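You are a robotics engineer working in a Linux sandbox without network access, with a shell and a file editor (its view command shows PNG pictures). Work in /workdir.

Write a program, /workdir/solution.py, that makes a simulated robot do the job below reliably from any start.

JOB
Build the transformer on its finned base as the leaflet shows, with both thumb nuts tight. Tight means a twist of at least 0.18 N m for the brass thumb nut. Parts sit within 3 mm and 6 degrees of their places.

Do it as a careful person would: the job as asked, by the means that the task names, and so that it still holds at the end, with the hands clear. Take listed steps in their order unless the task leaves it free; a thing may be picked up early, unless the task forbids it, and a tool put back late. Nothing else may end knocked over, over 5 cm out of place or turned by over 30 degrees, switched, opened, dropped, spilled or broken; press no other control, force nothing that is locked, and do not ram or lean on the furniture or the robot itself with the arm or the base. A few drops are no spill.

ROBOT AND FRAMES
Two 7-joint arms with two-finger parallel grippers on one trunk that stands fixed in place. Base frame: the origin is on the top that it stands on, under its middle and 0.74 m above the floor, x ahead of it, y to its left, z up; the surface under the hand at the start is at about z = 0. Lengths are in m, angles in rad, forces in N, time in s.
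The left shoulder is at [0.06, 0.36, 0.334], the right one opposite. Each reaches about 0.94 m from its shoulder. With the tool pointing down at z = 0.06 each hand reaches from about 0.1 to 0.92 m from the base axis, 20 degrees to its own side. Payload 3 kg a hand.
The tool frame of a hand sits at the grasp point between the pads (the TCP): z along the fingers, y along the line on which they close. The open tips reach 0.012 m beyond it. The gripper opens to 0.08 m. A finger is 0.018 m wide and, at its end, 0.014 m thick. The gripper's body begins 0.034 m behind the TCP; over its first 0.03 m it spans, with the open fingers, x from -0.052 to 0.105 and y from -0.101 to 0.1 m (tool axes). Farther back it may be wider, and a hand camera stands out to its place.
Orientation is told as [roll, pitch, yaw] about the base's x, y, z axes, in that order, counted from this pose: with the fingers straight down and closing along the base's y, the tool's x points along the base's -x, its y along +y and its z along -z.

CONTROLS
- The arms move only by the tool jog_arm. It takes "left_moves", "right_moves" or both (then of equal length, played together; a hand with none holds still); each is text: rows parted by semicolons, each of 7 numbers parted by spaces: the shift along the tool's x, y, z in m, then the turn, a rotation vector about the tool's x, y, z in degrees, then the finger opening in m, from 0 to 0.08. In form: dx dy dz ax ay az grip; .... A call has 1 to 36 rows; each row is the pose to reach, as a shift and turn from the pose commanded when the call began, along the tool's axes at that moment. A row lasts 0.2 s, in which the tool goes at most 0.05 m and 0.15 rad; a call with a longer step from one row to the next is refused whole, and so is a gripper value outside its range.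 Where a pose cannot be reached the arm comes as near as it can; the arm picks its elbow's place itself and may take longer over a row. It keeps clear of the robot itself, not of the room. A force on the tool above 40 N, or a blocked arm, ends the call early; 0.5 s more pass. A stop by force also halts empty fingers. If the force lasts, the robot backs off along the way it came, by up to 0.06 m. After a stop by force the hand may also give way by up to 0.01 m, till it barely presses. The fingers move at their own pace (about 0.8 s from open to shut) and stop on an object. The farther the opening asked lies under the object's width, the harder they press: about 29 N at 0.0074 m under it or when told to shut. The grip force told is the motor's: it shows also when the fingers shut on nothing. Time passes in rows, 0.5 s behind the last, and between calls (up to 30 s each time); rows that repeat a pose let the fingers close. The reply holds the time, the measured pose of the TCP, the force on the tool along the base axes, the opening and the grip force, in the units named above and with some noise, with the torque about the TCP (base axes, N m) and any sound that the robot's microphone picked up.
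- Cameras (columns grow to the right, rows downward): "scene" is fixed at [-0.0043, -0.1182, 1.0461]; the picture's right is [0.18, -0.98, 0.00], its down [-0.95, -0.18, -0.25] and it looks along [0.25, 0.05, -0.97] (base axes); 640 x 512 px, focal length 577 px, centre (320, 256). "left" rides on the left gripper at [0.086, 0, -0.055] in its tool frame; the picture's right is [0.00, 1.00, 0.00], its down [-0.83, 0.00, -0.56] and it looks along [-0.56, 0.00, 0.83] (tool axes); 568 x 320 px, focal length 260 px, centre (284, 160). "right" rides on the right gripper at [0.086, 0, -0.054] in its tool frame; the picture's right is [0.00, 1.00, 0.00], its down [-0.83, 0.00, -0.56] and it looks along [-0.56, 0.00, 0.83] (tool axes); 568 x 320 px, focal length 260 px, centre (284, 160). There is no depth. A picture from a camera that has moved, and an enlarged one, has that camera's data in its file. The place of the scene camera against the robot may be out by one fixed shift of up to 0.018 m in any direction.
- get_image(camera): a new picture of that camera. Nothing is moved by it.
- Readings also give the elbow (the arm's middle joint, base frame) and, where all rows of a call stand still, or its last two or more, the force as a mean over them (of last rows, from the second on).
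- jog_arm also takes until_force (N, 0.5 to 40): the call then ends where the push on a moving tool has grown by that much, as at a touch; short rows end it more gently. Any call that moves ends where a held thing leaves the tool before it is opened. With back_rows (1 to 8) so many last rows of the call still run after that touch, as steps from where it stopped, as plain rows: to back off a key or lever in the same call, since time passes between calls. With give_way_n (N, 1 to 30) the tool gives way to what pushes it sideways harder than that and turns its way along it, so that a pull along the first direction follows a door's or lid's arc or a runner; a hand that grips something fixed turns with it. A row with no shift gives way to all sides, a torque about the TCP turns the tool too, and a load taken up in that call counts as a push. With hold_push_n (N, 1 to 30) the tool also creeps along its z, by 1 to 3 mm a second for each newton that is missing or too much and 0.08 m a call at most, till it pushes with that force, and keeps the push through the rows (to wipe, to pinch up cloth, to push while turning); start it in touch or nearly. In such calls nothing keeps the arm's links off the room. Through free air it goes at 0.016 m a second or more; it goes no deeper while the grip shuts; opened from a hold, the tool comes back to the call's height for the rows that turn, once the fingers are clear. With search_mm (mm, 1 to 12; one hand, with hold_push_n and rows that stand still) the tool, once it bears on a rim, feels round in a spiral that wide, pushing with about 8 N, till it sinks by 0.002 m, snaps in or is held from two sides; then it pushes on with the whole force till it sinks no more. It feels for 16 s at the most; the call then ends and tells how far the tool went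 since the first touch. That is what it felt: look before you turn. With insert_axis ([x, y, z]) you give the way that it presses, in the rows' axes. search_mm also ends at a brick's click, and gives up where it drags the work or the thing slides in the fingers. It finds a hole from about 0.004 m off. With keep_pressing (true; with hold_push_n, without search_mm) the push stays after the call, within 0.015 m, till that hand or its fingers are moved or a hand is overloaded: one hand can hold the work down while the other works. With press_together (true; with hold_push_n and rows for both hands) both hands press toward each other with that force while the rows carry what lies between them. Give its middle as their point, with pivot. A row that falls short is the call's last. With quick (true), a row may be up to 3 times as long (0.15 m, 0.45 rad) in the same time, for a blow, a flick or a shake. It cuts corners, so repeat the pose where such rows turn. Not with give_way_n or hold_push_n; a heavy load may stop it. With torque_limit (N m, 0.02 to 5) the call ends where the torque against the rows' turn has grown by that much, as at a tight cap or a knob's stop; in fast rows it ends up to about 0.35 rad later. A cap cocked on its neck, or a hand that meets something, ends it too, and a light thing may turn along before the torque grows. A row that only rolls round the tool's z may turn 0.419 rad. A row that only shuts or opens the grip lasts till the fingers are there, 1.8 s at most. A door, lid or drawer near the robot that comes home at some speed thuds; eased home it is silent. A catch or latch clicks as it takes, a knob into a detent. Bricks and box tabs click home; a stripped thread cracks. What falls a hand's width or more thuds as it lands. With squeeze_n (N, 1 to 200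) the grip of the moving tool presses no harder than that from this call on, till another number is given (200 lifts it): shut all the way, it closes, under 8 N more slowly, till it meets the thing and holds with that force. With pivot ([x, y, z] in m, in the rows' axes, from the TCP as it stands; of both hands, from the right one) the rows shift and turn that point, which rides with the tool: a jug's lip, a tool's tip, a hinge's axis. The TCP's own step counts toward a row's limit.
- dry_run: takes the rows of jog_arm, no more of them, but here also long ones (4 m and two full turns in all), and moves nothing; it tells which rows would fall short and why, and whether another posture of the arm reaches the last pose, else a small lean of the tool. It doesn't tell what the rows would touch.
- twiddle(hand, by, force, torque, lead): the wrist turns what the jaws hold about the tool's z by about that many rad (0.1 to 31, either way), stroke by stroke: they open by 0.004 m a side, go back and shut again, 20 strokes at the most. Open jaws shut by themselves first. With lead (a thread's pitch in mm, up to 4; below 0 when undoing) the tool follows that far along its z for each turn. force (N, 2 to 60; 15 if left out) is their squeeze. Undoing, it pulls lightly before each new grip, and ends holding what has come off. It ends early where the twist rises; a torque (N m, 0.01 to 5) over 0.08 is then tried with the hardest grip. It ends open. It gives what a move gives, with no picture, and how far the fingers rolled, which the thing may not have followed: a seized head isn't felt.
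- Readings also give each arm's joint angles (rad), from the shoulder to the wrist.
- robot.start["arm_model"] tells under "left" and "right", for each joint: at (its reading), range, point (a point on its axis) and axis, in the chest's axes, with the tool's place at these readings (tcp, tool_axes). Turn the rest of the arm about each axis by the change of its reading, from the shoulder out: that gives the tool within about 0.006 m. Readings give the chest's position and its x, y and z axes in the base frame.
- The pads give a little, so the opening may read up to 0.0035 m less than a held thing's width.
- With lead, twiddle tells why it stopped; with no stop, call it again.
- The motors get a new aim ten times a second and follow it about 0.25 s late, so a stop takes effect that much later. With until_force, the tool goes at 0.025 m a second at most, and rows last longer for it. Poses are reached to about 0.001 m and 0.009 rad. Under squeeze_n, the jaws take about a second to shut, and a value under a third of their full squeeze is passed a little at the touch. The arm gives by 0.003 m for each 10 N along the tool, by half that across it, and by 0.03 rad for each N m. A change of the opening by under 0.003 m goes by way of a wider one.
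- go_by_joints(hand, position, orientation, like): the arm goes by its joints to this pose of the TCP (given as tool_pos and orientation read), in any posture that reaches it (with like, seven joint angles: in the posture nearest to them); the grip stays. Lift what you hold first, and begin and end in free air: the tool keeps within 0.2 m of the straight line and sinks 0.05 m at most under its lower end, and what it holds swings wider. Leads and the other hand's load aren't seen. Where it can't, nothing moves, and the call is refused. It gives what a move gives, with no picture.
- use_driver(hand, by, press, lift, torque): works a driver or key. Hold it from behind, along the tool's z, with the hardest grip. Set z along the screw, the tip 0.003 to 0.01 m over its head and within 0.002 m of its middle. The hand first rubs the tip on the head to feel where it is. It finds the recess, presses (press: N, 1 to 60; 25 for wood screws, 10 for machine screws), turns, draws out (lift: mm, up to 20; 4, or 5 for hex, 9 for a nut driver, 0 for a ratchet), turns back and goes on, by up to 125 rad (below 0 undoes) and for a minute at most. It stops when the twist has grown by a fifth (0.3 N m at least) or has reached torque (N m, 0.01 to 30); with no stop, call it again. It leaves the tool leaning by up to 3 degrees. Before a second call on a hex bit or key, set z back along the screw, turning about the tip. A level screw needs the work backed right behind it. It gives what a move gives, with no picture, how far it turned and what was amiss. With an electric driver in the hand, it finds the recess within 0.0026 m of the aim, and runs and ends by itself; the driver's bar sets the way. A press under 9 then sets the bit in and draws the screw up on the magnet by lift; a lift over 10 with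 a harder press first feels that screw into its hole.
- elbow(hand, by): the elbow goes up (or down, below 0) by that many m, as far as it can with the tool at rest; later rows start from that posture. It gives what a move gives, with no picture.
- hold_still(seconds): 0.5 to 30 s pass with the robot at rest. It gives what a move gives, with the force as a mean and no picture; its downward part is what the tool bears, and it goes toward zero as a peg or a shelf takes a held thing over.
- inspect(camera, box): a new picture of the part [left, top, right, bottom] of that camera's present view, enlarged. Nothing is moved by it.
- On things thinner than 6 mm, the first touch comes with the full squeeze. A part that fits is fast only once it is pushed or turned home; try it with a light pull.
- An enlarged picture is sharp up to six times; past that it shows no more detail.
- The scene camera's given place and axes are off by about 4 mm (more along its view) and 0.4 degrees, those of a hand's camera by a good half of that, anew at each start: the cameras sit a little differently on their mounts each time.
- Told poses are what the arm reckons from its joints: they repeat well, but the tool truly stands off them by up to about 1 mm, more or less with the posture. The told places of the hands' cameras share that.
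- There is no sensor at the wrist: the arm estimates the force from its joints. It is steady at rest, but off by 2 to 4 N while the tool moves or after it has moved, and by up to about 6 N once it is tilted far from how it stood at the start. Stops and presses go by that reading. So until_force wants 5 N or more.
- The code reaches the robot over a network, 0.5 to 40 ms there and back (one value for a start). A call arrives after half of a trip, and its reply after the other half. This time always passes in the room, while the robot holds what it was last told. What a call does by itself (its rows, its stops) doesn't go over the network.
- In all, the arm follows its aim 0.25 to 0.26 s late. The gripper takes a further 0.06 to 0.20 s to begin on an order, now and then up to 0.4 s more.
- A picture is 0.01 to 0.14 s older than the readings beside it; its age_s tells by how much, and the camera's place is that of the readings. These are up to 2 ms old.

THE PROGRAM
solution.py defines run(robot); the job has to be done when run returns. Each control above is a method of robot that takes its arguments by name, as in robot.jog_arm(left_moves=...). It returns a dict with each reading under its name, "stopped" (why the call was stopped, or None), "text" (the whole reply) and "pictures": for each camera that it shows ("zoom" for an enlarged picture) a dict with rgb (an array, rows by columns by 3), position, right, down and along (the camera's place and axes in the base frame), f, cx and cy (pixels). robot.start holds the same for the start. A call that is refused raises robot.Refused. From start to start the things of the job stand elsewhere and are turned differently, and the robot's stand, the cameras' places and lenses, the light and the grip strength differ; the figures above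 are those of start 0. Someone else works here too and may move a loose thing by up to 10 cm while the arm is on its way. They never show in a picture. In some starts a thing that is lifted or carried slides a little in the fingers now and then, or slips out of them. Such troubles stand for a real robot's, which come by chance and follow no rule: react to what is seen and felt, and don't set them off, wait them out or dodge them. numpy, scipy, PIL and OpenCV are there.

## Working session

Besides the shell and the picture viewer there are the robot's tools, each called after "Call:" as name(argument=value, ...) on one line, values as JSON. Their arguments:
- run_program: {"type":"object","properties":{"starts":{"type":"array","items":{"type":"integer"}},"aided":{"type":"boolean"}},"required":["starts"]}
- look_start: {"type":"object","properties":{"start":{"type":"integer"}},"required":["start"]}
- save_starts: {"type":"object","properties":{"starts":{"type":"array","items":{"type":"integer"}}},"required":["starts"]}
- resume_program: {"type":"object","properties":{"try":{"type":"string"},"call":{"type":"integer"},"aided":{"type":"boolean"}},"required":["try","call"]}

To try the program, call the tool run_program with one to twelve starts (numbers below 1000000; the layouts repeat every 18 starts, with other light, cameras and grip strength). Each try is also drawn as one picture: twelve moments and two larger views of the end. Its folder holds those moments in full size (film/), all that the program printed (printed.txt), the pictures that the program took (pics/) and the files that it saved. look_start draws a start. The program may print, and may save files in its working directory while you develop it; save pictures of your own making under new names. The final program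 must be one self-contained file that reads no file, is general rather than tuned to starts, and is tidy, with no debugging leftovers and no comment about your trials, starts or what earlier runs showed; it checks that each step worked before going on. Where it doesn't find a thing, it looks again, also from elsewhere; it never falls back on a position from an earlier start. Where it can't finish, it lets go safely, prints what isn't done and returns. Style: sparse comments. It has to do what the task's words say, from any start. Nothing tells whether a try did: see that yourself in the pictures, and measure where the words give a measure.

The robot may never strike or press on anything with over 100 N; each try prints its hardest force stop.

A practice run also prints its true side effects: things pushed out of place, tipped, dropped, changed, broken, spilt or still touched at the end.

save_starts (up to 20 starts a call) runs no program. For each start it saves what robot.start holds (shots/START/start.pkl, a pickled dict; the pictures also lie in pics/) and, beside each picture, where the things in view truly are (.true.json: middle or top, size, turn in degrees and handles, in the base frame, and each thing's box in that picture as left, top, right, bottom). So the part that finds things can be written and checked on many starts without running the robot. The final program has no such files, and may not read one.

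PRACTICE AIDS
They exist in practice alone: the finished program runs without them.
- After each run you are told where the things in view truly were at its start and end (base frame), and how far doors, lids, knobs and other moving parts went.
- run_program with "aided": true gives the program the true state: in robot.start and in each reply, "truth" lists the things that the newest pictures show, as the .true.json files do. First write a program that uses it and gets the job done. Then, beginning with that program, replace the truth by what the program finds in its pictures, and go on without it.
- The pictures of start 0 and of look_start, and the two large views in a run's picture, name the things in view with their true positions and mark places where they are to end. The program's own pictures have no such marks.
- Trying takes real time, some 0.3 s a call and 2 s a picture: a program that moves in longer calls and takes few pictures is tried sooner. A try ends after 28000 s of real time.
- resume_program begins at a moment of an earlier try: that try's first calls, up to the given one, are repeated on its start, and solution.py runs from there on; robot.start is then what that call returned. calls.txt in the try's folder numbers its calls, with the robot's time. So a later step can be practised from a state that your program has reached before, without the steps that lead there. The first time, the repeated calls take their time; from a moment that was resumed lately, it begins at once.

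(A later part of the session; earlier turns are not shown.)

```bash
cd /workdir; ls; wc -l src/*.py; cat mk.sh; cat my/t20.py
```

```text
data
mk.sh
my
ov.sh
pics
runs
shots
solution.py
src
src_old1
src_old2
src_old3
src_old4
src_old5
src_old6
src_old7
start0
  237 src/a_kin.py
  274 src/b_vis.py
  270 src/c_mot.py
  165 src/d_find.py
  209 src/e_cell.py
  317 src/f_plan.py
  438 src/g_job.py
 1910 total
#!/bin/bash
cd /workdir; cat src/[a-z]_*.py "$@" > solution.py; python3 -m py_compile solution.py && python3 -c "import solution"; rm -rf go.txt dev.txt fits.pkl __pycache__
exec(open('my/t14.py').read().split("if __name__")[0])
import glob
t5=open('my/t5.py').read(); exec(t5[t5.index('def setup'):t5.index('def chain')])
def layout(n):
    if n in (1,2,5,17):
        b=load({1:'runs/036_start19',2:'runs/032_start2',5:'runs/036_start23',17:'runs/036_start35'}[n]+'/state0.pkl')
    else: b=setup(n)
    b.cell.wall={0:.675,3:.625,6:.675,7:.625,10:.675}.get(n,.725)
    for a in b.cell.arms: a.calibrated=True; a.T=a.kin.tool(a.q)
    return b
def goto(arm,poses):
    q=arm.posture(poses)
    if q is None: raise Trouble('beyond')
    o=arm.other; pq=o.parking(poses[-1])
    if np.abs(o.q-pq).max()>.15: o.route(pq); o.q=pq
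    n=len(arm.route(q)); arm.q=q; return n
def chain_(b,step,routes=False):
    s=''
    for _ in range(5):
        g=b.planner.plan(step); p=b.planner
        if g is None: raise Trouble('no way')
        s+=g.arm.side[0]+'%.1f'%g.merit+('' if p.least_ease>.3 else '!%.2f'%p.least_ease)
        if routes: s+='/%d'%goto(g.arm,g.path())
        if g.slide is not None:
            s+='(%s %s by %s)'%("drag",show(g.thing.T@g.G@pose(TOOL_DOWN)),g.slide[:2].round(2)); g.thing.T=shift(*g.slide)@g.thing.T; continue
        pl=g.place
        if pl is None:
            seat,e=p.best_seat(g.arm,step,inv(step.grasp)); s+='' if e>.5 else '~%.2f'%e
            if routes:
                b.cell.things.remove(g.thing); g.arm.load=g.thing; g.arm.in_hand=inv(g.G)
                try: s+='/%d'%goto(g.arm,p.seat_path(step,seat,inv(step.grasp)))
                finally: g.arm.load=None; b.cell.things.append(g.thing)
            return g.thing,s
        s+='(%s -> %s)'%(show(g.thing.T@g.G@pose(TOOL_DOWN)),show(pl.thing.T@g.G@pose(TOOL_DOWN))) if step is not STEPS[0] and step is not STEPS[3] or abs((g.thing.T@g.G)[2,2])>.9 else '(turn)'
        g.thing.T=pl.rest
    raise Trouble('loop '+s)
def whole(b,routes=False):
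    c=b.cell; out=[]; t=time.time()
    for step in STEPS:
        try:
            if not c.known(step.shape): out.append('-'); continue
            th,s=chain_(b,step,routes)
            c.things.remove(th); c.built[step]=Thing(step.shape,step.seat); out.append(s)
        except Trouble as e: out.append('FAIL(%s: %s)'%(step.name,e))
    return ' | '.join(out)+' %.0fs'%(time.time()-t)
def one(i): return '%d: '%i+whole(layout(i),True)
if __name__=='__main__':
    from multiprocessing import Pool
    with Pool(2) as p:
        for o in p.imap(one,[int(a) for a in sys.argv[1:]] or range(18)): print(o,flush=True)
```

```bash
cd /workdir; cat src/a_kin.py
```

```text
"""Builds the transformer: lower core, yellow coil, blue coil, upper core, clamp bar, two thumb nuts."""
from itertools import product

import cv2
import numpy as np
from scipy.linalg import block_diag
from scipy.spatial.transform import Rotation

PI = np.pi
UP = np.array([0.0, 0.0, 1.0])
TOOL_DOWN = np.diag([-1.0, 1.0, -1.0])
CAMERA_AT = np.array([0.0858, 0.0, -0.055])
CAMERA_AXES = np.array([[0, 1, 0], [-0.8271, 0, -0.5621], [-0.5621, 0, 0.8271]]).T


class Trouble(Exception):
    """A step that did not work out."""


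# ---------------------------------------------------------------- geometry

def unit(v):
    return v / np.maximum(np.linalg.norm(v, axis=-1, keepdims=True), 1e-12)


def dot(a, b):
    return np.sum(a * b, axis=-1)


def turn(vector):
    return Rotation.from_rotvec(vector).as_matrix()


def pose(R=np.eye(3), p=(0, 0, 0)):
    T = np.eye(4)
    T[:3, :3], T[:3, 3] = R, p
    return T


def shift(x=0.0, y=0.0, z=0.0):
    return pose(p=(x, y, z))


def spin(x=0.0, y=0.0, z=0.0):
    return pose(turn([x, y, z]))


def flat(x, y, yaw, z=0.0):
    return pose(turn([0, 0, yaw]), (x, y, z))


def inv(T):
    return pose(T[:3, :3].T, -T[:3, :3].T @ T[:3, 3])


def apply(T, points):
    return np.asarray(points) @ T[:3, :3].T + T[:3, 3]


def rotvec(T):
    return Rotation.from_matrix(T[:3, :3]).as_rotvec()


def alike(A, B, angle):
    """Whether two poses differ by less than about an angle, and by as many times 0.1 m."""
    return np.abs((A - B) * [1, 1, 1, 10]).max() < angle


def righting(v):
    """The rotation vector that sets a direction upright."""
    return unit(np.cross(v, UP)) * np.arccos(np.clip(v[2], -1, 1))


def tool_pose(point, yaw, pitch=0.0, roll=0.0):
    """Tool at a point. A positive pitch raises the camera's side; roll leans it along the closing line."""
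    return pose(turn([0, 0, yaw]) @ TOOL_DOWN, point) @ spin(y=pitch) @ spin(x=roll)


def box(T, lo, hi):
    lo, hi = np.array(lo, float), np.array(hi, float)
    return T @ shift(*(lo + hi) / 2), (hi - lo) / 2


def moved(T, boxes):
    return [(T @ S, half) for S, half in boxes]


def box_distance(points, boxes):
    frames, halves = (np.array(column) for column in zip(*boxes))
    axes = frames[:, :3, :3].transpose(2, 0, 1)
    d = np.abs(axes @ np.reshape(points, (-1, 3)).T - dot(axes, frames[:, :3, 3])[..., None]) - halves.T[..., None]
    distance = np.sqrt((np.maximum(d, 0) ** 2).sum(0)) + np.minimum(d.max(0), 0)
    return distance.min(0).reshape(np.shape(points)[:-1])


# ---------------------------------------------------------------- arm model

UPPER_ARM, FOREARM, ELBOW_OFFSET, WRIST_OFFSET, HAND_LENGTH = 0.316, 0.384, 0.0825, 0.088, 0.207
LINKS = [(0, 0, 0), (0, 0, -1), (0, UPPER_ARM, 1), (ELBOW_OFFSET, 0, 1), (-ELBOW_OFFSET, FOREARM, -1),
         (0, 0, 1), (WRIST_OFFSET, 0, 1)]
# The right arm, of which the left is the mirror image: link (-1 is the foot), centre and radius.
ARM_BALLS = np.array([
    (-1, 0, 0, -.32, .078), (-1, 0, 0, -.28, .068), (-1, 0, 0, -.23, .062), (-1, -.08, .04, -.31, .06),
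    (-1, -.08, -.04, -.31, .06), (-1, -.07, 0, -.26, .06),
    (0, 0, 0, -.17, .058), (0, 0, -.005, -.12, .058), (0, 0, -.045, -.07, .056), (0, 0, -.075, 0, .058),
    (0, 0, -.025, 0, .06),
    (1, 0, 0, .025, .06), (1, 0, 0, .075, .058), (1, 0, -.07, .045, .056), (1, 0, -.12, 0, .057), (1, 0, -.17, 0, .057),
    (2, 0, 0, -.1, .058), (2, .035, .02, -.05, .055), (2, .08, .06, 0, .054), (2, .08, .02, 0, .054),
    (3, 0, 0, .02, .054), (3, 0, 0, .06, .054), (3, -.05, .04, .025, .055), (3, -.08, .095, 0, .056),
    (4, 0, 0, -.23, .055), (4, 0, .045, -.18, .045), (4, 0, .075, -.13, .032), (4, 0, .087, -.08, .032),
    (4, 0, .082, 0, .05), (4, 0, .03, 0, .05),
    (5, 0, 0, .0, .05), (5, .045, 0, 0, .045), (5, .088, .038, 0, .046), (5, .088, -.015, 0, .046),
    (6, 0, 0, .07, .046)])
ARM_LINK = ARM_BALLS[:, 0].astype(int)
HAND_BALLS = np.array(
    [(0, y, -.054, .022) for y in np.linspace(-.081, .081, 9)]
    + [(0, y, -.085, .026) for y in np.linspace(-.076, .076, 7)]
    + [(-.04, y, z, .014) for y in (-.007, .007) for z in (-.055, -.072)]
    + [(.045, 0, -.082, .012), (.065, 0, -.073, .012), (.092, 0, -.06, .023)])


def hand_balls(opening):
    """The gripper as balls (x, y, z, radius) in the tool's frame; the last twelve are the fingers."""
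    half = opening / 2
    fingers = [(x, s * (half + y), z, r) for s in (-1, 1) for x in (-.003, .003)
               for y, z, r in ((.007, -.008, .008), (.007, .005, .007), (.017, -.024, .009))]
    return np.vstack([HAND_BALLS, fingers])


class Kinematics:
    def __init__(self, start, side):
        model = start['arm_model'][side]
        self.mirror = 1.0 if side == 'right' else -1.0
        self.shoulder = np.array(start['chest position']) + model['point'][1]
        self.low, self.high = np.array(model['range']).T
        self.sign = np.array([self.mirror, 1, self.mirror, -1, self.mirror, -1, self.mirror])
        self.zero = np.array([0, 0, 0, 0, 0, PI, 0])
        self.bulk = ARM_BALLS[:, 1:].copy()
        self.bulk[np.arange(len(ARM_LINK)), np.where(np.isin(ARM_LINK, (1, 3, 5)), 2, 1)] *= self.mirror

    def frames(self, q):
        """Axes and origins of the foot, the seven links and the tool, for rows of joint readings."""
        angles = np.atleast_2d(q) * self.sign + self.zero
        n = len(angles)
        x, y, z = (np.tile(e, (n, 1)) for e in np.eye(3))
        p = np.tile(self.shoulder, (n, 1))
        axes, origins = [np.stack([x, y, z], -1)], [p]
        for (a, d, twist), angle in zip(LINKS, angles.T):
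            p = p + a * x
            if twist:
                y, z = twist * z, -twist * y
            c, s = np.cos(angle)[:, None], np.sin(angle)[:, None]
            x, y = c * x + s * y, c * y - s * x
            p = p + d * z
            axes.append(np.stack([x, y, z], -1))
            origins.append(p)
        axes.append(np.stack([-x, -y, z], -1))
        origins.append(p + HAND_LENGTH * z)
        return np.stack(axes, 1), np.stack(origins, 1)

    def tool(self, q):
        R, p = self.frames(q)
        return pose(R[0, -1], p[0, -1])

    def balls(self, q, carried):
        """Centres and radii of the arm's balls, followed by the given ones that ride with the tool."""
        R, p = self.frames(q)
        link = np.r_[ARM_LINK + 1, np.full(len(carried), 8)]
        local = np.vstack([self.bulk, carried])
        return np.einsum('nbij,bj->nbi', R[:, link], local[:, :3]) + p[:, link], local[:, 3]

    def postures(self, T, count=72):
        """Joint readings that give the pose, sampled over the last joint's range."""
        last = np.linspace(self.low[6] + .03, self.high[6] - .03, count) * self.mirror
        x6 = -np.cos(last)[:, None] * T[:3, 0] + np.sin(last)[:, None] * T[:3, 1]
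        z6 = np.cross(T[:3, 2], x6)
        reach = T[:3, 3] - HAND_LENGTH * T[:3, 2] - WRIST_OFFSET * x6 - self.shoulder
        distance, w = np.linalg.norm(reach, axis=1), unit(reach)
        e = ELBOW_OFFSET
        a, b = UPPER_ARM * FOREARM - e * e, -e * (UPPER_ARM + FOREARM)
        found = []
        with np.errstate(invalid='ignore', divide='ignore'):
            bend = (distance ** 2 - UPPER_ARM ** 2 - FOREARM ** 2 - 2 * e * e) / (2 * np.hypot(a, b))
            q4 = np.arctan2(b, a) - np.arccos(bend)
            c, s = np.cos(q4)[:, None], np.sin(q4)[:, None]
            wx = (e - e * c - FOREARM * s) / distance[:, None]
            wz = (UPPER_ARM - e * s + FOREARM * c) / distance[:, None]
            along = dot(w, z6)[:, None]
            e1 = unit(z6 - along * w)
            k = (c * wz - s * wx) / (s * wz + c * wx) * along / np.sqrt(1 - along ** 2)
            for swing in (1, -1):
                n = k * e1 + swing * np.sqrt(1 - k * k) * np.cross(w, e1)
                x3, z3 = wx * w + wz * n, wz * w - wx * n
                x4, z5 = c * x3 + s * z3, c * z3 - s * x3
                x5 = np.cross(z5, z6)
                q5 = np.arctan2(-dot(x5, np.cross(x4, z5)), dot(x5, x4))
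                q6 = np.arctan2(dot(x6, z5), dot(x6, x5))
                for lean in (1, -1):
                    q1, q2 = np.arctan2(lean * z3[:, 1], lean * z3[:, 0]), lean * np.arccos(z3[:, 2])
                    x2 = np.c_[np.cos(q1) * np.cos(q2), np.sin(q1) * np.cos(q2), -np.sin(q2)]
                    q3 = np.arctan2(x3[:, 1] * np.cos(q1) - x3[:, 0] * np.sin(q1), dot(x3, x2))
                    found.append(np.c_[q1, q2, q3, q4, q5, (q6 + 1) % (2 * PI) - 1, last])
            q = (np.vstack(found) - self.zero) * self.sign
            return q[self.slack(q) > .025]

    def rolled(self, q, angle):
        return q + angle * self.mirror * np.eye(7)[6]

    def slack(self, q):
        return np.minimum(q - self.low, self.high - q).min(-1)


POLE = [box(np.eye(4), (-.022, -.022, 0), (.022, .022, 1.0))]
POST_FOOT = [box(spin(z=k * PI / 3), (-.048, -.028, 0), (.048, .028, .07)) for k in range(3)]
POST_FOOT.append(box(np.eye(4), (-.11, -.027, .074), (.08, .027, .102)))
POST = POST_FOOT + POLE
BEHIND_POST = [box(np.eye(4), (-1, -.01, 0), (0, .01, 1.0)), box(np.eye(4), (-1, -.2, .98), (.08, .06, 2))]


def ball_gap(a, ra, b, rb):
    d2 = dot(a, a)[..., :, None] + dot(b, b)[..., None, :] - 2 * a @ np.swapaxes(b, -1, -2)
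    return (np.sqrt(np.maximum(d2, 0)) - ra[:, None] - rb).min((-1, -2))


def body_gap(centres, radii, other):
    """Spare distance of an arm (rows of balls) from itself, the post and the other arm."""
    link = np.r_[ARM_LINK, np.full(len(radii) - len(ARM_LINK), 7)]
    forearm = np.zeros(len(link), bool)
    forearm[np.flatnonzero(link == 4)[:3]] = True
    pairs = [(link >= 4, link == -1, .033), (link >= 4, link == 0, .03), (link >= 5, link == 1, .028),
             (link == 7, forearm, .025)]
    gaps = [ball_gap(centres[:, a], radii[a], centres[:, b], radii[b]) - margin for a, b, margin in pairs]
    moving = link >= 1
    gaps.append((box_distance(centres[:, moving], POST + BEHIND_POST) - radii[moving]).min(1) - .004)
    column = np.arange(len(other[1])) < np.searchsorted(ARM_LINK, 1)
    gaps.append(ball_gap(centres[:, moving], radii[moving], other[0], other[1] + np.where(column, .034, .047)))
    return np.min(gaps, 0)
```

```bash
cd /workdir; cat src/f_plan.py
```

```text
# ---------------------------------------------------------------- planning

class Step:
    """A part, its seat on the base, the height at which it first meets its guide, and the grasp that suits the seat."""

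    def __init__(self, name, shape, bottom, entry, height, offset=0.0, pitch=0.0, x=0.0, rest=0):
        self.name, self.shape, self.entry = name, shape, entry
        self.seat = shift(x, 0, bottom) @ shape.rests[rest]
        self.seats = [self.seat @ S for S in shape.symmetries if S[2, 2] > 0]
        self.grasp = inv(self.seat) @ tool_pose((x - offset, 0, bottom + height), 0, pitch)
        self.high = STUD_TOP + .03 - bottom


TABLE_FRICTION = 0.7
SHARES = np.linspace(.1, 1, 10)[:, None]
COIL_SEAT, BAR_SEAT = PLATE_TOP + YOKE, PLATE_TOP + 2 * CORE_HEIGHT
STEPS = [Step('lower core', CORE, PLATE_TOP, .0067, .032, .002, -.21),
         Step('yellow coil', YELLOW, COIL_SEAT, .0226, .0145, .0135),
         Step('blue coil', BLUE, COIL_SEAT + .017, .0056, .023),
         Step('upper core', CORE, PLATE_TOP + CORE_HEIGHT, .0214, .034, rest=1),
         Step('clamp bar', BAR, BAR_SEAT, .018, .0145),
         Step('first nut', NUT, BAR_SEAT + .01, .008, .015, x=STUDS[0]),
         Step('second nut', NUT, BAR_SEAT + .01, .008, .015, x=STUDS[1])]


def span(shape, G):
    return np.abs(G[:3, 1]) @ shape.size if not (shape.round and abs(G[2, 1]) < .5) else shape.size[0]


def back(T, distance):
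    return T @ shift(z=-distance)


def tip_height(T, opening):
    return apply(T, SIGNS * [.009, opening / 2 + .012, .012])[:, 2].min()


def headroom(T, opening):
    """How far the hand is above the table; its body has to keep farther off than the fingertips."""
    balls = hand_balls(opening)
    return min(tip_height(T, opening), (apply(T, balls[:, :3])[:, 2] - balls[:, 3] - .003 * (balls[:, 2] < -.03)).min())


def side_grasps(thing):
    """Poses of the tool, in the thing's frame, that have the pads flat on two opposite faces, each with its awkwardness."""
    shape, R = thing.shape, thing.T[:3, :3]
    if not shape.round:
        lines = list(R.T)
    elif abs(R[2, 2]) > .99:
        lines = [R @ [np.cos(a), np.sin(a), 0] for a in np.arange(6) * PI / 6]
    else:
        lines = [R[:, 2], unit(np.cross(R[:, 2], UP))]
    for y in [s * line for line in lines for s in (1, -1) if abs(line[2]) < .45]:
        z = unit(y[2] * y - UP)
        centre = pose(np.c_[np.cross(y, z), y, z], thing.middle)
        width = span(shape, inv(thing.T) @ centre)
        length, _, top = np.abs(apply(inv(centre) @ thing.T, shape.points)).max(0)
        offsets = [0, -.005, .005] + ([] if length < .018 else [.011 - length, length - .011])
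        for offset in offsets if width < .067 else []:
            for pitch in (0, -.25, -.45, -.6, .3, .55, .75, .9, 1.05):
                T = centre @ shift(offset, 0, .01 - top) @ spin(y=pitch)
                rise = max(0, .0025 - headroom(T, width + .012))
                if tip_height(T, width) + rise < thing.corners[:, 2].max() - .006:
                    yield inv(thing.T) @ shift(z=rise) @ T, abs(offset) * 12 + abs(pitch) * .3 + rise * 25


def turns(step, thing):
    """Rotations that set the thing the way up that the step needs or, from upside down, halfway there."""
    ups = np.unique(np.round([(thing.T @ S)[:3, :3] @ step.seat[2, :3] for S in step.shape.symmetries], 5), axis=0)
    highest = ups[:, 2].max()
    if highest < -.8:
        ups = [s * axis for axis in thing.T[:3, :2].T for s in (1, -1)]
    return [righting(up) for up in ups if up[2] > highest - .3]


def release_pose(thing, G, rotation):
    """How to let go of a thing so that it settles turned by a rotation: the cost, its pose then, and its pose at rest."""
    shape, angle = thing.shape, np.linalg.norm(rotation)
    leans = np.arange(0, 1.3, .05)
    poses = [shape.grounded(pose(turn(unit(rotation) * (angle - lean))) @ shift(*-thing.middle) @ thing.T) for lean in leans]
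    heights = np.array([apply(T, shape.balance)[2] for T in poses])
    toppling = max(.1, leans[np.argmax(np.diff(heights, append=0) < 0)])
    options = []
    for lean, T in zip(leans[leans < min(.82 * toppling, angle) + .01], poses):
        drop = max(0, .002 - headroom(T @ G, span(shape, G) + .014))
        options.append(((.7 * lean + 35 * drop) / toppling + 10 * heights[0], lean, shift(z=drop) @ T))
    cost, _, T = min(options)
    return cost, T, poses[0]


class Grasp:
    """An arm, the tool's pose in a thing's frame, the opening, and how far behind it the approach begins."""

    def __init__(self, arm, thing, G, opening, run_up, merit):
        self.arm, self.thing, self.G, self.opening, self.run_up, self.merit = arm, thing, G, opening, run_up, merit
        self.rest = thing.T     # where the thing settles, if it is let go in this grasp
        self.place = None       # the grasp as it is where the thing is to be laid down first
        self.slide = None       # how the thing is to be drawn over the table instead

    def path(self):
        T = self.thing.T @ self.G
        onward = [] if self.slide is None else [shift(*self.slide / 2) @ T, shift(*self.slide) @ T]
        return [back(T, self.run_up), back(T, self.run_up / 2), T, *onward]


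def stays_clear(thing, shifts, boxes, gap):
    """Whether a thing that is shifted in some ways keeps a gap from all boxes, or at least the gap that it has."""
    points = apply(thing.T, np.vstack([thing.shape.points, thing.shape.edges[::5, :3]]))
    return box_distance(points + shifts[:, None], boxes).min() > min(gap, box_distance(points, boxes).min() - .001)


class Planner:
    def __init__(self, cell):
        self.cell, self.tried, self.least_ease = cell, [], 0.0

    def approach(self, arm, thing, G, opening, boxes):
        """The grasp with its run-up, if the hand can get there and has not failed there already."""
        T = thing.T @ G
        if any(who is arm and alike(T, other, .12) for who, other in self.tried):
            return None
        gap = hand_gap(T, opening, boxes + POST, (0, .015, .03, .045))
        for run_up in (.14, .1, .06) if gap > .003 else ():
            backs = np.arange(run_up, .005, -.01)
            lifts = .006 * UP - np.outer(backs, T[:3, 2])
            if hand_gap(T, OPEN, boxes + POST, backs[:-5]) > .008 and (not opening or stays_clear(thing, lifts, boxes + POST, .002)):
                grasp = Grasp(arm, thing, G, opening, run_up, min(gap, .015) * 40 + run_up * 3)
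                ease = arm.postures(grasp.path(), boxes)[1].max(initial=0)
                if ease > self.least_ease:
                    grasp.merit += ease
                    return grasp
        return None

    def try_grasp(self, arm, thing, G, boxes):
        T, width = thing.T @ G, span(thing.shape, G)
        wide, narrow = np.minimum(OPEN, width + np.array([.024, .012]))
        opening = wide if hand_gap(T, wide, boxes + POST) > .005 else narrow
        if headroom(T, narrow) < .0015 or hand_gap(T, opening, thing.shape.boxes(thing.T)) < .002:
            return None
        grasp = self.approach(arm, thing, G, opening, boxes)
        if grasp:
            grasp.merit += (opening - width) * 10
        return grasp

    def seat_path(self, step, seat, in_hand):
        T = self.cell.base.T @ seat @ inv(in_hand)
        path = [shift(z=step.high) @ T, shift(z=step.high / 2) @ T, T]
        return path + [T @ spin(z=a) for a in np.arange(.5, 2.1, .5)] if step.shape.round else path

    def best_seat(self, arm, step, in_hand):
        """The best of the seat's equal turns for this arm, with its ease."""
        boxes = self.cell.furniture() + POST + [t.shape.hull(t.T) for t in self.cell.things if t.shape is not BASE]
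        best = (None, 0)
        for seat in step.seats:
            path = self.seat_path(step, seat, in_hand)
            gap = min(hand_gap(T, .06, boxes) for T in path)
            ease = arm.postures(path, boxes)[1] if gap > .004 else []
            if len(ease) and ease.max() * min(gap / .02, 1) > best[1]:
                best = (seat, ease.max() * min(gap / .02, 1))
        return best

    def direct_grasps(self, step, thing, boxes, seat_ease):
        for S in step.shape.symmetries:
            G = S @ step.grasp
            if (thing.T @ S)[2, :3] @ step.seat[2, :3] > .65 and abs((thing.T @ G)[2, 1]) < .25:
                for arm, ease in seat_ease.items():
                    grasp = self.try_grasp(arm, thing, G, boxes) if ease else None
                    if grasp:
                        grasp.merit += ease + .25 * arm.busy
                        yield grasp

    def room(self, thing, points):
        feet = [box(shift(*arm.kin.shoulder[:2]), (-.1, -.1, 0), (.1, .1, .3)) for arm in self.cell.arms]
        return box_distance(points, self.cell.obstacles(thing) + POST + feet) - np.linalg.norm(thing.shape.size) / 2

    def free_places(self, thing, *teams):
        """Level poses on open table: first those that are roomy, near, and handy for some arm of each team."""
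        grid = np.array([(x, y, .01) for x in np.arange(.2, .5, .04) for y in np.arange(-.45, .46, .05)])
        room = self.room(thing, grid)
        merit = np.minimum(room, .08) * 6 - np.linalg.norm(grid - thing.middle, axis=1) * .3 - np.linalg.norm(grid - [.34, 0, 0], axis=1) * .5
        for team in teams:
            reach = np.linalg.norm([(grid - arm.kin.shoulder)[:, :2] for arm in team], axis=2)
            merit -= 10 * np.maximum(np.abs(reach - .565) - .195, 0).min(0)
        best = [i for i in np.argsort(-merit) if room[i] > .015][:12]
        return [flat(*grid[i, :2], yaw) for i in best for yaw in np.arange(8) * PI / 4]

    def transfers(self, thing, rotations, boxes, count):
        """The best grasps with which the thing can be laid down turned, each with its poses when let go and at rest."""
        options = []
        for G, awkward in side_grasps(thing):
            cost, release, rest = min((release_pose(thing, G, r) for r in rotations), key=lambda o: o[0])
            if cost < 3.5:
                options.append((awkward + cost, G, release, rest))
        found = []
        for cost, G, release, rest in sorted(options, key=lambda o: o[0]):
            for grasp in filter(None, (self.try_grasp(arm, thing, G, boxes) for arm in self.cell.arms)):
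                grasp.merit += .15 * grasp.arm.busy - 1.5 * cost
                found.append((grasp, release, rest))
            if len(found) >= count:
                break
        return sorted(found, key=lambda f: -f[0].merit)

    def prospect(self, step, thing, boxes, seat_ease):
        """The merit of the best way to go on with a thing that has been laid somewhere, or None."""
        rotations = turns(step, thing)
        if np.linalg.norm(rotations[0]) < .1:
            onward = self.direct_grasps(step, thing, boxes, seat_ease)
        else:
            onward = [grasp for grasp, _, _ in self.transfers(thing, rotations, boxes, 1)]
        return max((grasp.merit for grasp in onward), default=None)

    def best_place(self, step, grasp, release, rest, boxes, seat_ease):
        shape, options = grasp.thing.shape, []
        for T in self.free_places(grasp.thing, [grasp.arm], [arm for arm in seat_ease if seat_ease[arm]]):
            there = self.try_grasp(grasp.arm, Thing(shape, T @ release), grasp.G, boxes)
            merit = there and self.prospect(step, Thing(shape, T @ rest), boxes, seat_ease)
            if merit is not None:
                there.merit, there.rest = there.merit + merit, T @ rest
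                options.append(there)
            if len(options) > 4:
                break
        return max(options, key=lambda g: g.merit, default=None)

    def relay(self, step, thing, seat_ease):
        """A grasp for laying the thing down elsewhere, turned the right way up if that can be done."""
        boxes = self.cell.obstacles(thing)
        for rotations in (turns(step, thing), [np.zeros(3)]):
            for grasp, release, rest in self.transfers(thing, rotations, boxes, 12)[:6]:
                grasp.place = self.best_place(step, grasp, release, rest, boxes, seat_ease)
                if grasp.place:
                    return grasp
        return None

    def touches(self, thing, boxes):
        """Poses in which the shut fingertips rest on the thing's top, the most upright ones that can be had."""
        top, found = thing.corners[:, 2].max(), []
        faces = [(T, half) for T, half in thing.shape.boxes(thing.T) if is_level(T) and apply(T, SIGNS * half)[:, 2].max() > top - .001]
        points = {tuple(p[:2].round(3)) for T, half in faces for p in apply(T, SIGNS * np.clip(half - .006, 0, .047))}
        for pitch in (0, -.25, .3, .55, .8):
            for x, y in sorted(points):
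                for yaw in np.arange(12) * PI / 6:
                    T = tool_pose((x, y, top + .003), yaw, pitch) @ shift(.009 * np.sign(pitch), 0, -.012)
                    if headroom(T, 0) > .006:
                        found += filter(None, (self.approach(arm, thing, inv(thing.T) @ T, 0.0, boxes) for arm in self.cell.arms))
            if len(found) > 8:
                break
        return found

    def slide_merit(self, grasp, slide):
        """A thing that is pressed too near its leading edge tips, and a tall one follows only lengthwise."""
        thing = grasp.thing
        pressed = apply(thing.T @ grasp.G, (0, 0, .012))
        bearing = (pressed + TABLE_FRICTION * pressed[2] * unit(slide)) * [1, 1, 0]
        T, half = thing.shape.hull(thing.T)
        outside = box_distance(bearing + .005 * UP, [(T, half - .005)]).clip(0)
        crosswise = np.abs(unit(slide) @ T[:3, :3])[half < T[2, 3] - .001].sum()
        return grasp.merit - 150 * outside - 3 * crosswise - 3 * np.linalg.norm(slide)

    def can_slide(self, grasp, slide, boxes):
        grasp.slide, T = slide, grasp.thing.T @ grasp.G
        sweep = [shift(*s) @ T for s in SHARES * slide] + [back(shift(*slide) @ T, d) for d in (.02, .04, .06)]
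        return (min(hand_gap(P, 0, boxes + POST) for P in sweep) > .005
                and grasp.arm.postures(grasp.path() + sweep[-1:], boxes)[1].max(initial=0) > self.least_ease)

    def draw_out(self, step, thing, seat_ease):
        """A touch with a slide that brings a hemmed-in thing to where it can be grasped."""
        boxes = self.cell.obstacles(thing)
        edge = unit(min(thing.T[:3, :3].T, key=lambda axis: abs(axis[2])) * [1, 1, 0])
        slides = np.array([d * turn(a * UP) @ edge for a in np.arange(16) * PI / 8 for d in (.04, .08, .13)])
        ends = thing.middle + slides
        gains = np.minimum(self.room(thing, ends), .04) * 3 - np.linalg.norm(ends - [.32, 0, 0], axis=1)
        ranked = np.argsort(np.linalg.norm(slides, axis=1) * .5 - gains)
        clear = [(slides[i], gains[i]) for i in ranked if stays_clear(thing, SHARES * slides[i], boxes + POST, .012)]
        touches, options = self.touches(thing, boxes), []
        for slide, gain in clear[:30]:
            touches.sort(key=lambda grasp: -self.slide_merit(grasp, slide))
            grasp = next((grasp for grasp in touches[:16] if self.can_slide(grasp, slide, boxes)), None)
            if grasp:
                there = Thing(thing.shape, shift(*slide) @ thing.T)
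                onward = [*self.direct_grasps(step, there, boxes, seat_ease)] or [g for g, _, _ in self.transfers(there, [np.zeros(3)], boxes, 1)]
                options += [(g.merit + self.slide_merit(grasp, slide) + 6 * gain, grasp, slide) for g in onward[:1]]
        _, grasp, slide = max(options, key=lambda option: option[0], default=(0, None, None))
        if grasp:
            grasp.slide = slide
        return grasp

    def spare_place(self, arm):
        """Where the held thing can be laid down the way up that it was taken."""
        thing, self.least_ease = arm.load, 0.0
        rest = thing.shape.grounded(shift(*-thing.middle) @ thing.T)
        for drop in (0, .005, .015):
            for T in self.free_places(thing, [arm]):
                place = self.try_grasp(arm, Thing(thing.shape, shift(z=drop) @ T @ rest), inv(arm.in_hand), self.cell.obstacles())
                if place:
                    place.rest = T @ rest
                    return place
        raise Trouble(f'no room to lay the {thing.shape.name} down')

    def plan(self, step):
        """The next grasp for a step, or None. Going by way of another place is better than straining the arm."""
        cell = self.cell
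        seat_ease = {arm: self.best_seat(arm, step, inv(step.grasp))[1] for arm in cell.arms}
        if not any(seat_ease.values()):
            raise Trouble('its seat is out of reach')
        things = sorted(cell.known(step.shape), key=lambda thing: np.linalg.norm(turns(step, thing)[0]) + len(turns(step, thing)) // 4)
        for self.least_ease in (.4, .15, 0.0):
            direct = [grasp for thing in things for grasp in self.direct_grasps(step, thing, cell.obstacles(thing), seat_ease)]
            if direct:
                return max(direct, key=lambda grasp: grasp.merit)
            for way in (self.relay, self.draw_out)[:1 + (self.least_ease < .3)]:
                for thing in things:
                    grasp = way(step, thing, seat_ease)
                    if grasp:
                        return grasp
        self.tried.clear()
        return None
```

```bash
cd /workdir; cat src/c_mot.py
```

```text
# ---------------------------------------------------------------- motion

OPEN = 0.08
PARK = np.array([-1.3, -0.3, 0.0, 2.05, 0.0, 1.6, 0.0])
EASY = np.array([0.0, 0.0, 0.0, 2.1, 0.0, 1.0, -0.8])
TRAVEL_GAP, TRAVEL_HEIGHT, TRAVEL_FOLD, LEAST_WRIST_BEND = 0.025, 0.125, 2.8, 0.2
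HOP = np.array([.8, .8, .8, .8, 1, 1, 2])
NOTHING = np.zeros((0, 4))


class Arm:
    """One arm with its gripper and camera. The cell tells it what stands in the room."""

    def __init__(self, cell, side):
        self.cell, self.side = cell, side
        self.kin = Kinematics(cell.robot.start, side)
        self.nominal_mount = pose(Rotation.from_matrix(CAMERA_AXES).as_matrix(), CAMERA_AT)
        self.mount, self.calibrated = self.nominal_mount, False
        self.grip, self.load, self.in_hand = OPEN, None, None
        self.random, self.unreached = np.random.default_rng(1), []
        self.read(cell.robot.start)

    @property
    def other(self):
        return next(arm for arm in self.cell.arms if arm is not self)

    @property
    def busy(self):
        return np.abs(self.q - PARK)[1:].max() > .3

    def read(self, reply):
        side = self.side
        self.T = pose(Rotation.from_euler('xyz', reply[side + '_orientation']).as_matrix() @ TOOL_DOWN, reply[side + '_tool_pos'])
        self.q = np.array(reply[side + '_joint angles'])
        self.width, self.squeeze = reply[side + '_gripper_width'], reply[side + '_finger_force']

    def act(self, control, **arguments):
        reply = getattr(self.cell.robot, control)(**arguments)
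        for arm in self.cell.arms:
            arm.read(reply)
        return reply

    # ---- clearance

    def carried(self):
        load = NOTHING if self.load is None else self.load.shape.balls(self.in_hand)
        return np.vstack([hand_balls(self.width), load])

    def bulk(self, q=None):
        centres, radii = self.kin.balls(self.q if q is None else q, self.carried())
        return centres[0], radii

    def gaps(self, q, boxes, carried, other):
        """For rows of joint angles: the distance to the things in the room, the height, and the spare distance to the robot."""
        centres, radii = self.kin.balls(q, carried)
        first = np.searchsorted(ARM_LINK, 2)
        outer, r = centres[:, first:], radii[first:]
        return np.c_[(box_distance(outer, boxes) - r).min(1), (outer[..., 2] - r).min(1), body_gap(centres, radii, other)]

    def postures(self, poses, boxes):
        """Clear postures at the first pose from which the arm can jog through the others, with their ease."""
        other = self.other.bulk(self.other.parking(poses[-1]))
        start = q = ease = None
        for T in poses:
            found = self.kin.postures(T)
            if q is not None and len(found):
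                *tilt, roll = rotvec(inv(last) @ T)
                apart = np.abs(found[None] - self.kin.rolled(q, roll)[:, None]).max(2)
                near = apart.min(1) < .15 + 4 * np.linalg.norm(T[:3, 3] - last[:3, 3]) + 1.5 * np.linalg.norm(tilt) + .3 * abs(roll)
                found, start, ease = found[apart.argmin(1)[near]], start[near], ease[near]
            if not len(found):
                return np.zeros((0, 7)), np.zeros(0)
            centres, radii = self.kin.balls(found, hand_balls(.05))
            links = slice(np.searchsorted(ARM_LINK, 2), len(ARM_LINK))
            room = np.minimum(box_distance(centres[:, links], boxes), centres[:, links, 2]) - radii[links]
            spare = np.minimum(body_gap(centres, radii, other), room.min(1) - .02)
            here = np.minimum(np.minimum(spare / .025, self.kin.slack(found) / .3), 1)
            here *= .1 if any(alike(T, missed, .3) for missed in self.unreached) else 1
            fold = TRAVEL_FOLD if q is None else np.where(np.abs(found[:, 2]) < .8, 2.92, 2.82)
            here[(found[:, 3] > fold) | (found[:, 3] < .6) | (found[:, 5] < LEAST_WRIST_BEND)] = -1
            start, ease = (found, here) if q is None else (start, np.minimum(ease, here))
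            q, start, ease, last = found[ease > 0], start[ease > 0], ease[ease > 0], T
            if not len(q):
                break
        return start, ease

    def posture(self, poses):
        q, ease = self.postures(poses, self.cell.obstacles())
        if not len(q):
            return None
        return q[np.argmax(ease - .06 * np.linalg.norm(q - EASY, axis=1) - .06 * np.linalg.norm(q - self.q, axis=1))]

    def roll_room(self):
        """How far back and ahead the open hand can roll."""
        q = self.kin.rolled(self.q, np.arange(-58, 59)[:, None] * .1)
        gaps = self.gaps(q, self.cell.furniture(), hand_balls(.04), self.other.bulk())[:, ::2] - [.012, 0]
        gaps -= np.minimum(gaps.max(0) - .002, 0)
        slack = np.minimum(q - self.kin.low, self.kin.high - q)[:, 6]
        spare = np.minimum(gaps.min(1), (slack - .2) * .05)
        room = []
        for way in (-1, 1):
            passable = np.cumprod(spare[58::way] > min(spare[58], 0) - .003)
            room.append(way * .1 * max(np.flatnonzero(passable * spare[58::way] > 0), default=0))
        return room

    # ---- long moves, by the joints

    def route(self, goal):
        """Joint angles that lead round everything to a goal, found by growing a tree of free moves from each end."""
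        boxes, carried, other = self.cell.obstacles(), self.carried(), self.other.bulk()
        ends, wanted = np.array([self.q, goal]), np.array([TRAVEL_GAP, TRAVEL_HEIGHT, .01])
        lacking, tips = np.minimum(self.gaps(ends, boxes, carried, other) - wanted, 0), self.kin.frames(ends)[1][:, -1]

        def free_share(a, b):
            q = np.linspace(a, b, int(np.abs(b - a).max() / .04) + 3)
            near = np.clip(1.8 - np.linalg.norm(self.kin.frames(q)[1][:, -1:] - tips, axis=2) / .15, 0, 1)
            least = wanted + (near[..., None] * lacking).min(1) - .002
            return np.cumprod((self.gaps(q, boxes, carried, other) >= least).all(1)).mean()

        if free_share(*ends) == 1:
            return [goal]
        low, high = self.kin.low + .12, self.kin.high - .12
        low[3], high[3], low[5] = .7, TRAVEL_FOLD - .05, LEAST_WRIST_BEND + .1
        trees = [[[end]] for end in ends]
        for k in range(1500):
            centre = self.q + np.clip(self.random.uniform(-.5, 1.5), 0, 1) * (goal - self.q)
            target = np.clip(centre + self.random.normal(0, self.random.uniform(.2, min(.6 + k / 200, 1.6)), 7), low, high)
            for tree in trees[::(-1) ** k]:
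                path = tree[np.argmin(np.linalg.norm(np.array([path[-1] for path in tree]) - target, axis=1))]
                share = free_share(path[-1], target)
                if share < 1:
                    target = path[-1] + .7 * share * (target - path[-1])
                    if np.abs(target - path[-1]).max() < .08:
                        break
                tree.append(path + [target])
            else:
                if share == 1:
                    return self.pull_taut(trees[0][-1] + trees[1][-1][-2::-1], free_share)[1:]
        raise Trouble(f'no clear way for the {self.side} arm')

    def pull_taut(self, path, free_share):
        for _ in range(25 * (len(path) - 2)):
            i = self.random.integers(1, len(path) - 1)
            a, b = path[i - 1], path[i + 1]
            q = path[i] + self.random.uniform(0, 1, 7) ** 2 * ((a + b) / 2 - path[i])
            if len(path) > 3 and free_share(a, b) == 1:
                del path[i]
            elif free_share(a, q) == 1 and free_share(q, b) == 1:
                path[i] = q
        return path

    def travel(self, goal):
        """Follows a route in short hops, and plans anew if the arm takes another posture on the way."""
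        for _ in range(3):
            nodes = [self.q, *self.route(goal)]
            stops = [q for a, b in zip(nodes, nodes[1:]) for q in np.linspace(a, b, int(np.max(np.abs(b - a) / HOP)) + 2)[1:]]
            for q in stops[:-1]:
                self.hop(q)
                if np.abs(self.q - q).max() > .35:
                    break
            else:
                return self.hop(goal)
        raise Trouble(f'the {self.side} arm strays from its way')

    def hop(self, q):
        T = self.kin.tool(q)
        angles = Rotation.from_matrix(T[:3, :3] @ TOOL_DOWN).as_euler('xyz')
        try:
            self.expect_free(self.act('go_by_joints', hand=self.side, position=T[:3, 3].tolist(),
                                      orientation=angles.tolist(), like=q.tolist()))
        except self.cell.robot.Refused:
            for between in np.linspace(self.q, q, 4)[1:]:
                self.move(self.kin.tool(between), .045, .02)

    def parking(self, T):
        """The posture that leaves the other hand the most room at a pose: the shoulder is narrowest from behind."""
        x, y, _ = min(apply(T, [(0, 0, 0), (0, 0, -HAND_LENGTH)]) - self.kin.shoulder, key=lambda v: np.hypot(*v[:2]))
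        if np.hypot(x, y) < .33:
            return np.r_[np.clip(np.arctan2(self.kin.mirror * y, x) - PI, -2.7, PARK[0]), PARK[1:]]
        return PARK if self.busy else self.q

    def park(self, q=PARK):
        if np.abs(self.q - q).max() > .15:
            self.travel(q)

    def go(self, poses):
        """Goes to the first pose, in a posture that suits the others too."""
        q = self.posture(poses)
        if q is None:
            raise Trouble(f'a pose is beyond the {self.side} arm')
        self.other.park(self.other.parking(poses[-1]))
        self.travel(q)

    def gets_to(self, T):
        try:
            self.go([T])
        except Trouble:
            return False
        return True

    # ---- short moves, in straight lines

    def rows(self, target, pace):
        change = inv(self.T) @ target
        step = np.r_[change[:3, 3], rotvec(change)]
        count = int(np.clip(np.ceil(max(np.linalg.norm(step[:3]) / pace, np.linalg.norm(step[3:]) / .13)), 1, 35))
        step[3:] = np.degrees(step[3:])
        return '; '.join(' '.join('%.5f' % v for v in (*step * min(k / count, 1), self.grip)) for k in range(1, count + 2))

    def jog(self, target, pace=.03, **options):
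        return self.act('jog_arm', **{self.side + '_moves': self.rows(target, pace)}, **options)

    def move(self, target, pace=.03, tolerance=.003):
        for _ in range(2):
            self.expect_free(self.jog(target, pace))
            if np.linalg.norm(self.T[:3, 3] - target[:3, 3]) < tolerance:
                return
        self.unreached.append(target)
        raise Trouble(f'the {self.side} arm fell short')

    def feel_to(self, target):
        """Goes gently to a pose; a touch at the very end is only the table, and the hand eases off it."""
        touched = self.jog(target, .004, until_force=8)['stopped']
        if np.linalg.norm(self.T[:3, 3] - target[:3, 3]) > .0035:
            raise Trouble(f'the {self.side} hand did not get there')
        if touched:
            self.jog(shift(z=.0015) @ self.T)

    def roll(self, angle, advance=0.0):
        """Turns the hand about its own axis and advances it along that; tells the twist against the turn."""
        shares = np.linspace(0, 1, int(abs(angle) / .4) + 2)[1:]
        rows = ['0 0 %.5f 0 0 %.3f %.5f' % (advance * s, np.degrees(angle) * s, self.grip) for s in shares]
        reply = self.act('jog_arm', **{self.side + '_moves': '; '.join(rows)})
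        self.expect_free(reply)
        return -self.T[:3, 2] @ reply[self.side + '_wrist_torque']

    def press(self, force, rows, **options):
        still = '; '.join(['0 0 0 0 0 0 %.5f' % self.grip] * rows)
        return self.act('jog_arm', **{self.side + '_moves': still}, hold_push_n=force, **options)

    def expect_free(self, reply):
        if reply['stopped']:
            raise Trouble(f'the {self.side} arm was stopped: {reply["stopped"]}')

    def set_grip(self, opening, **options):
        self.grip = float(np.clip(opening, 0, OPEN))
        return self.jog(self.T, **options)

    # ---- the camera

    def view(self, points=None):
        """A picture from this hand, enlarged round some points if any are given."""
        width, height, f = self.cell.lens[self.side]
        zoom = 1
        if points is not None:
            q = apply(inv(self.T @ self.mount), points)
            uv = np.clip(f * q[:, :2] / np.maximum(q[:, 2:], .01) + [width / 2, height / 2], 0, [width, height])
            zoom = np.clip(np.min([width, height] / (np.ptp(uv, axis=0) + 4)), 1, 6)
        if zoom < 1.15:
            picture = self.cell.robot.get_image(camera=self.side)['pictures'][self.side]
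        else:
            half = np.array([width, height]) / zoom / 2
            middle = np.clip((uv.min(0) + uv.max(0)) / 2, half, [width, height] - half)
            corners = [int(round(v)) for v in (*(middle - half), *(middle + half))]
            picture = self.cell.robot.inspect(camera=self.side, box=corners)['pictures']['zoom']
        axes = np.c_[picture['right'], picture['down'], picture['along']] @ self.nominal_mount[:3, :3].T
        holder = pose(Rotation.from_matrix(axes).as_matrix(), self.T[:3, 3])
        return View(picture, holder, self.mount, finger_boxes(holder, self.width))
```

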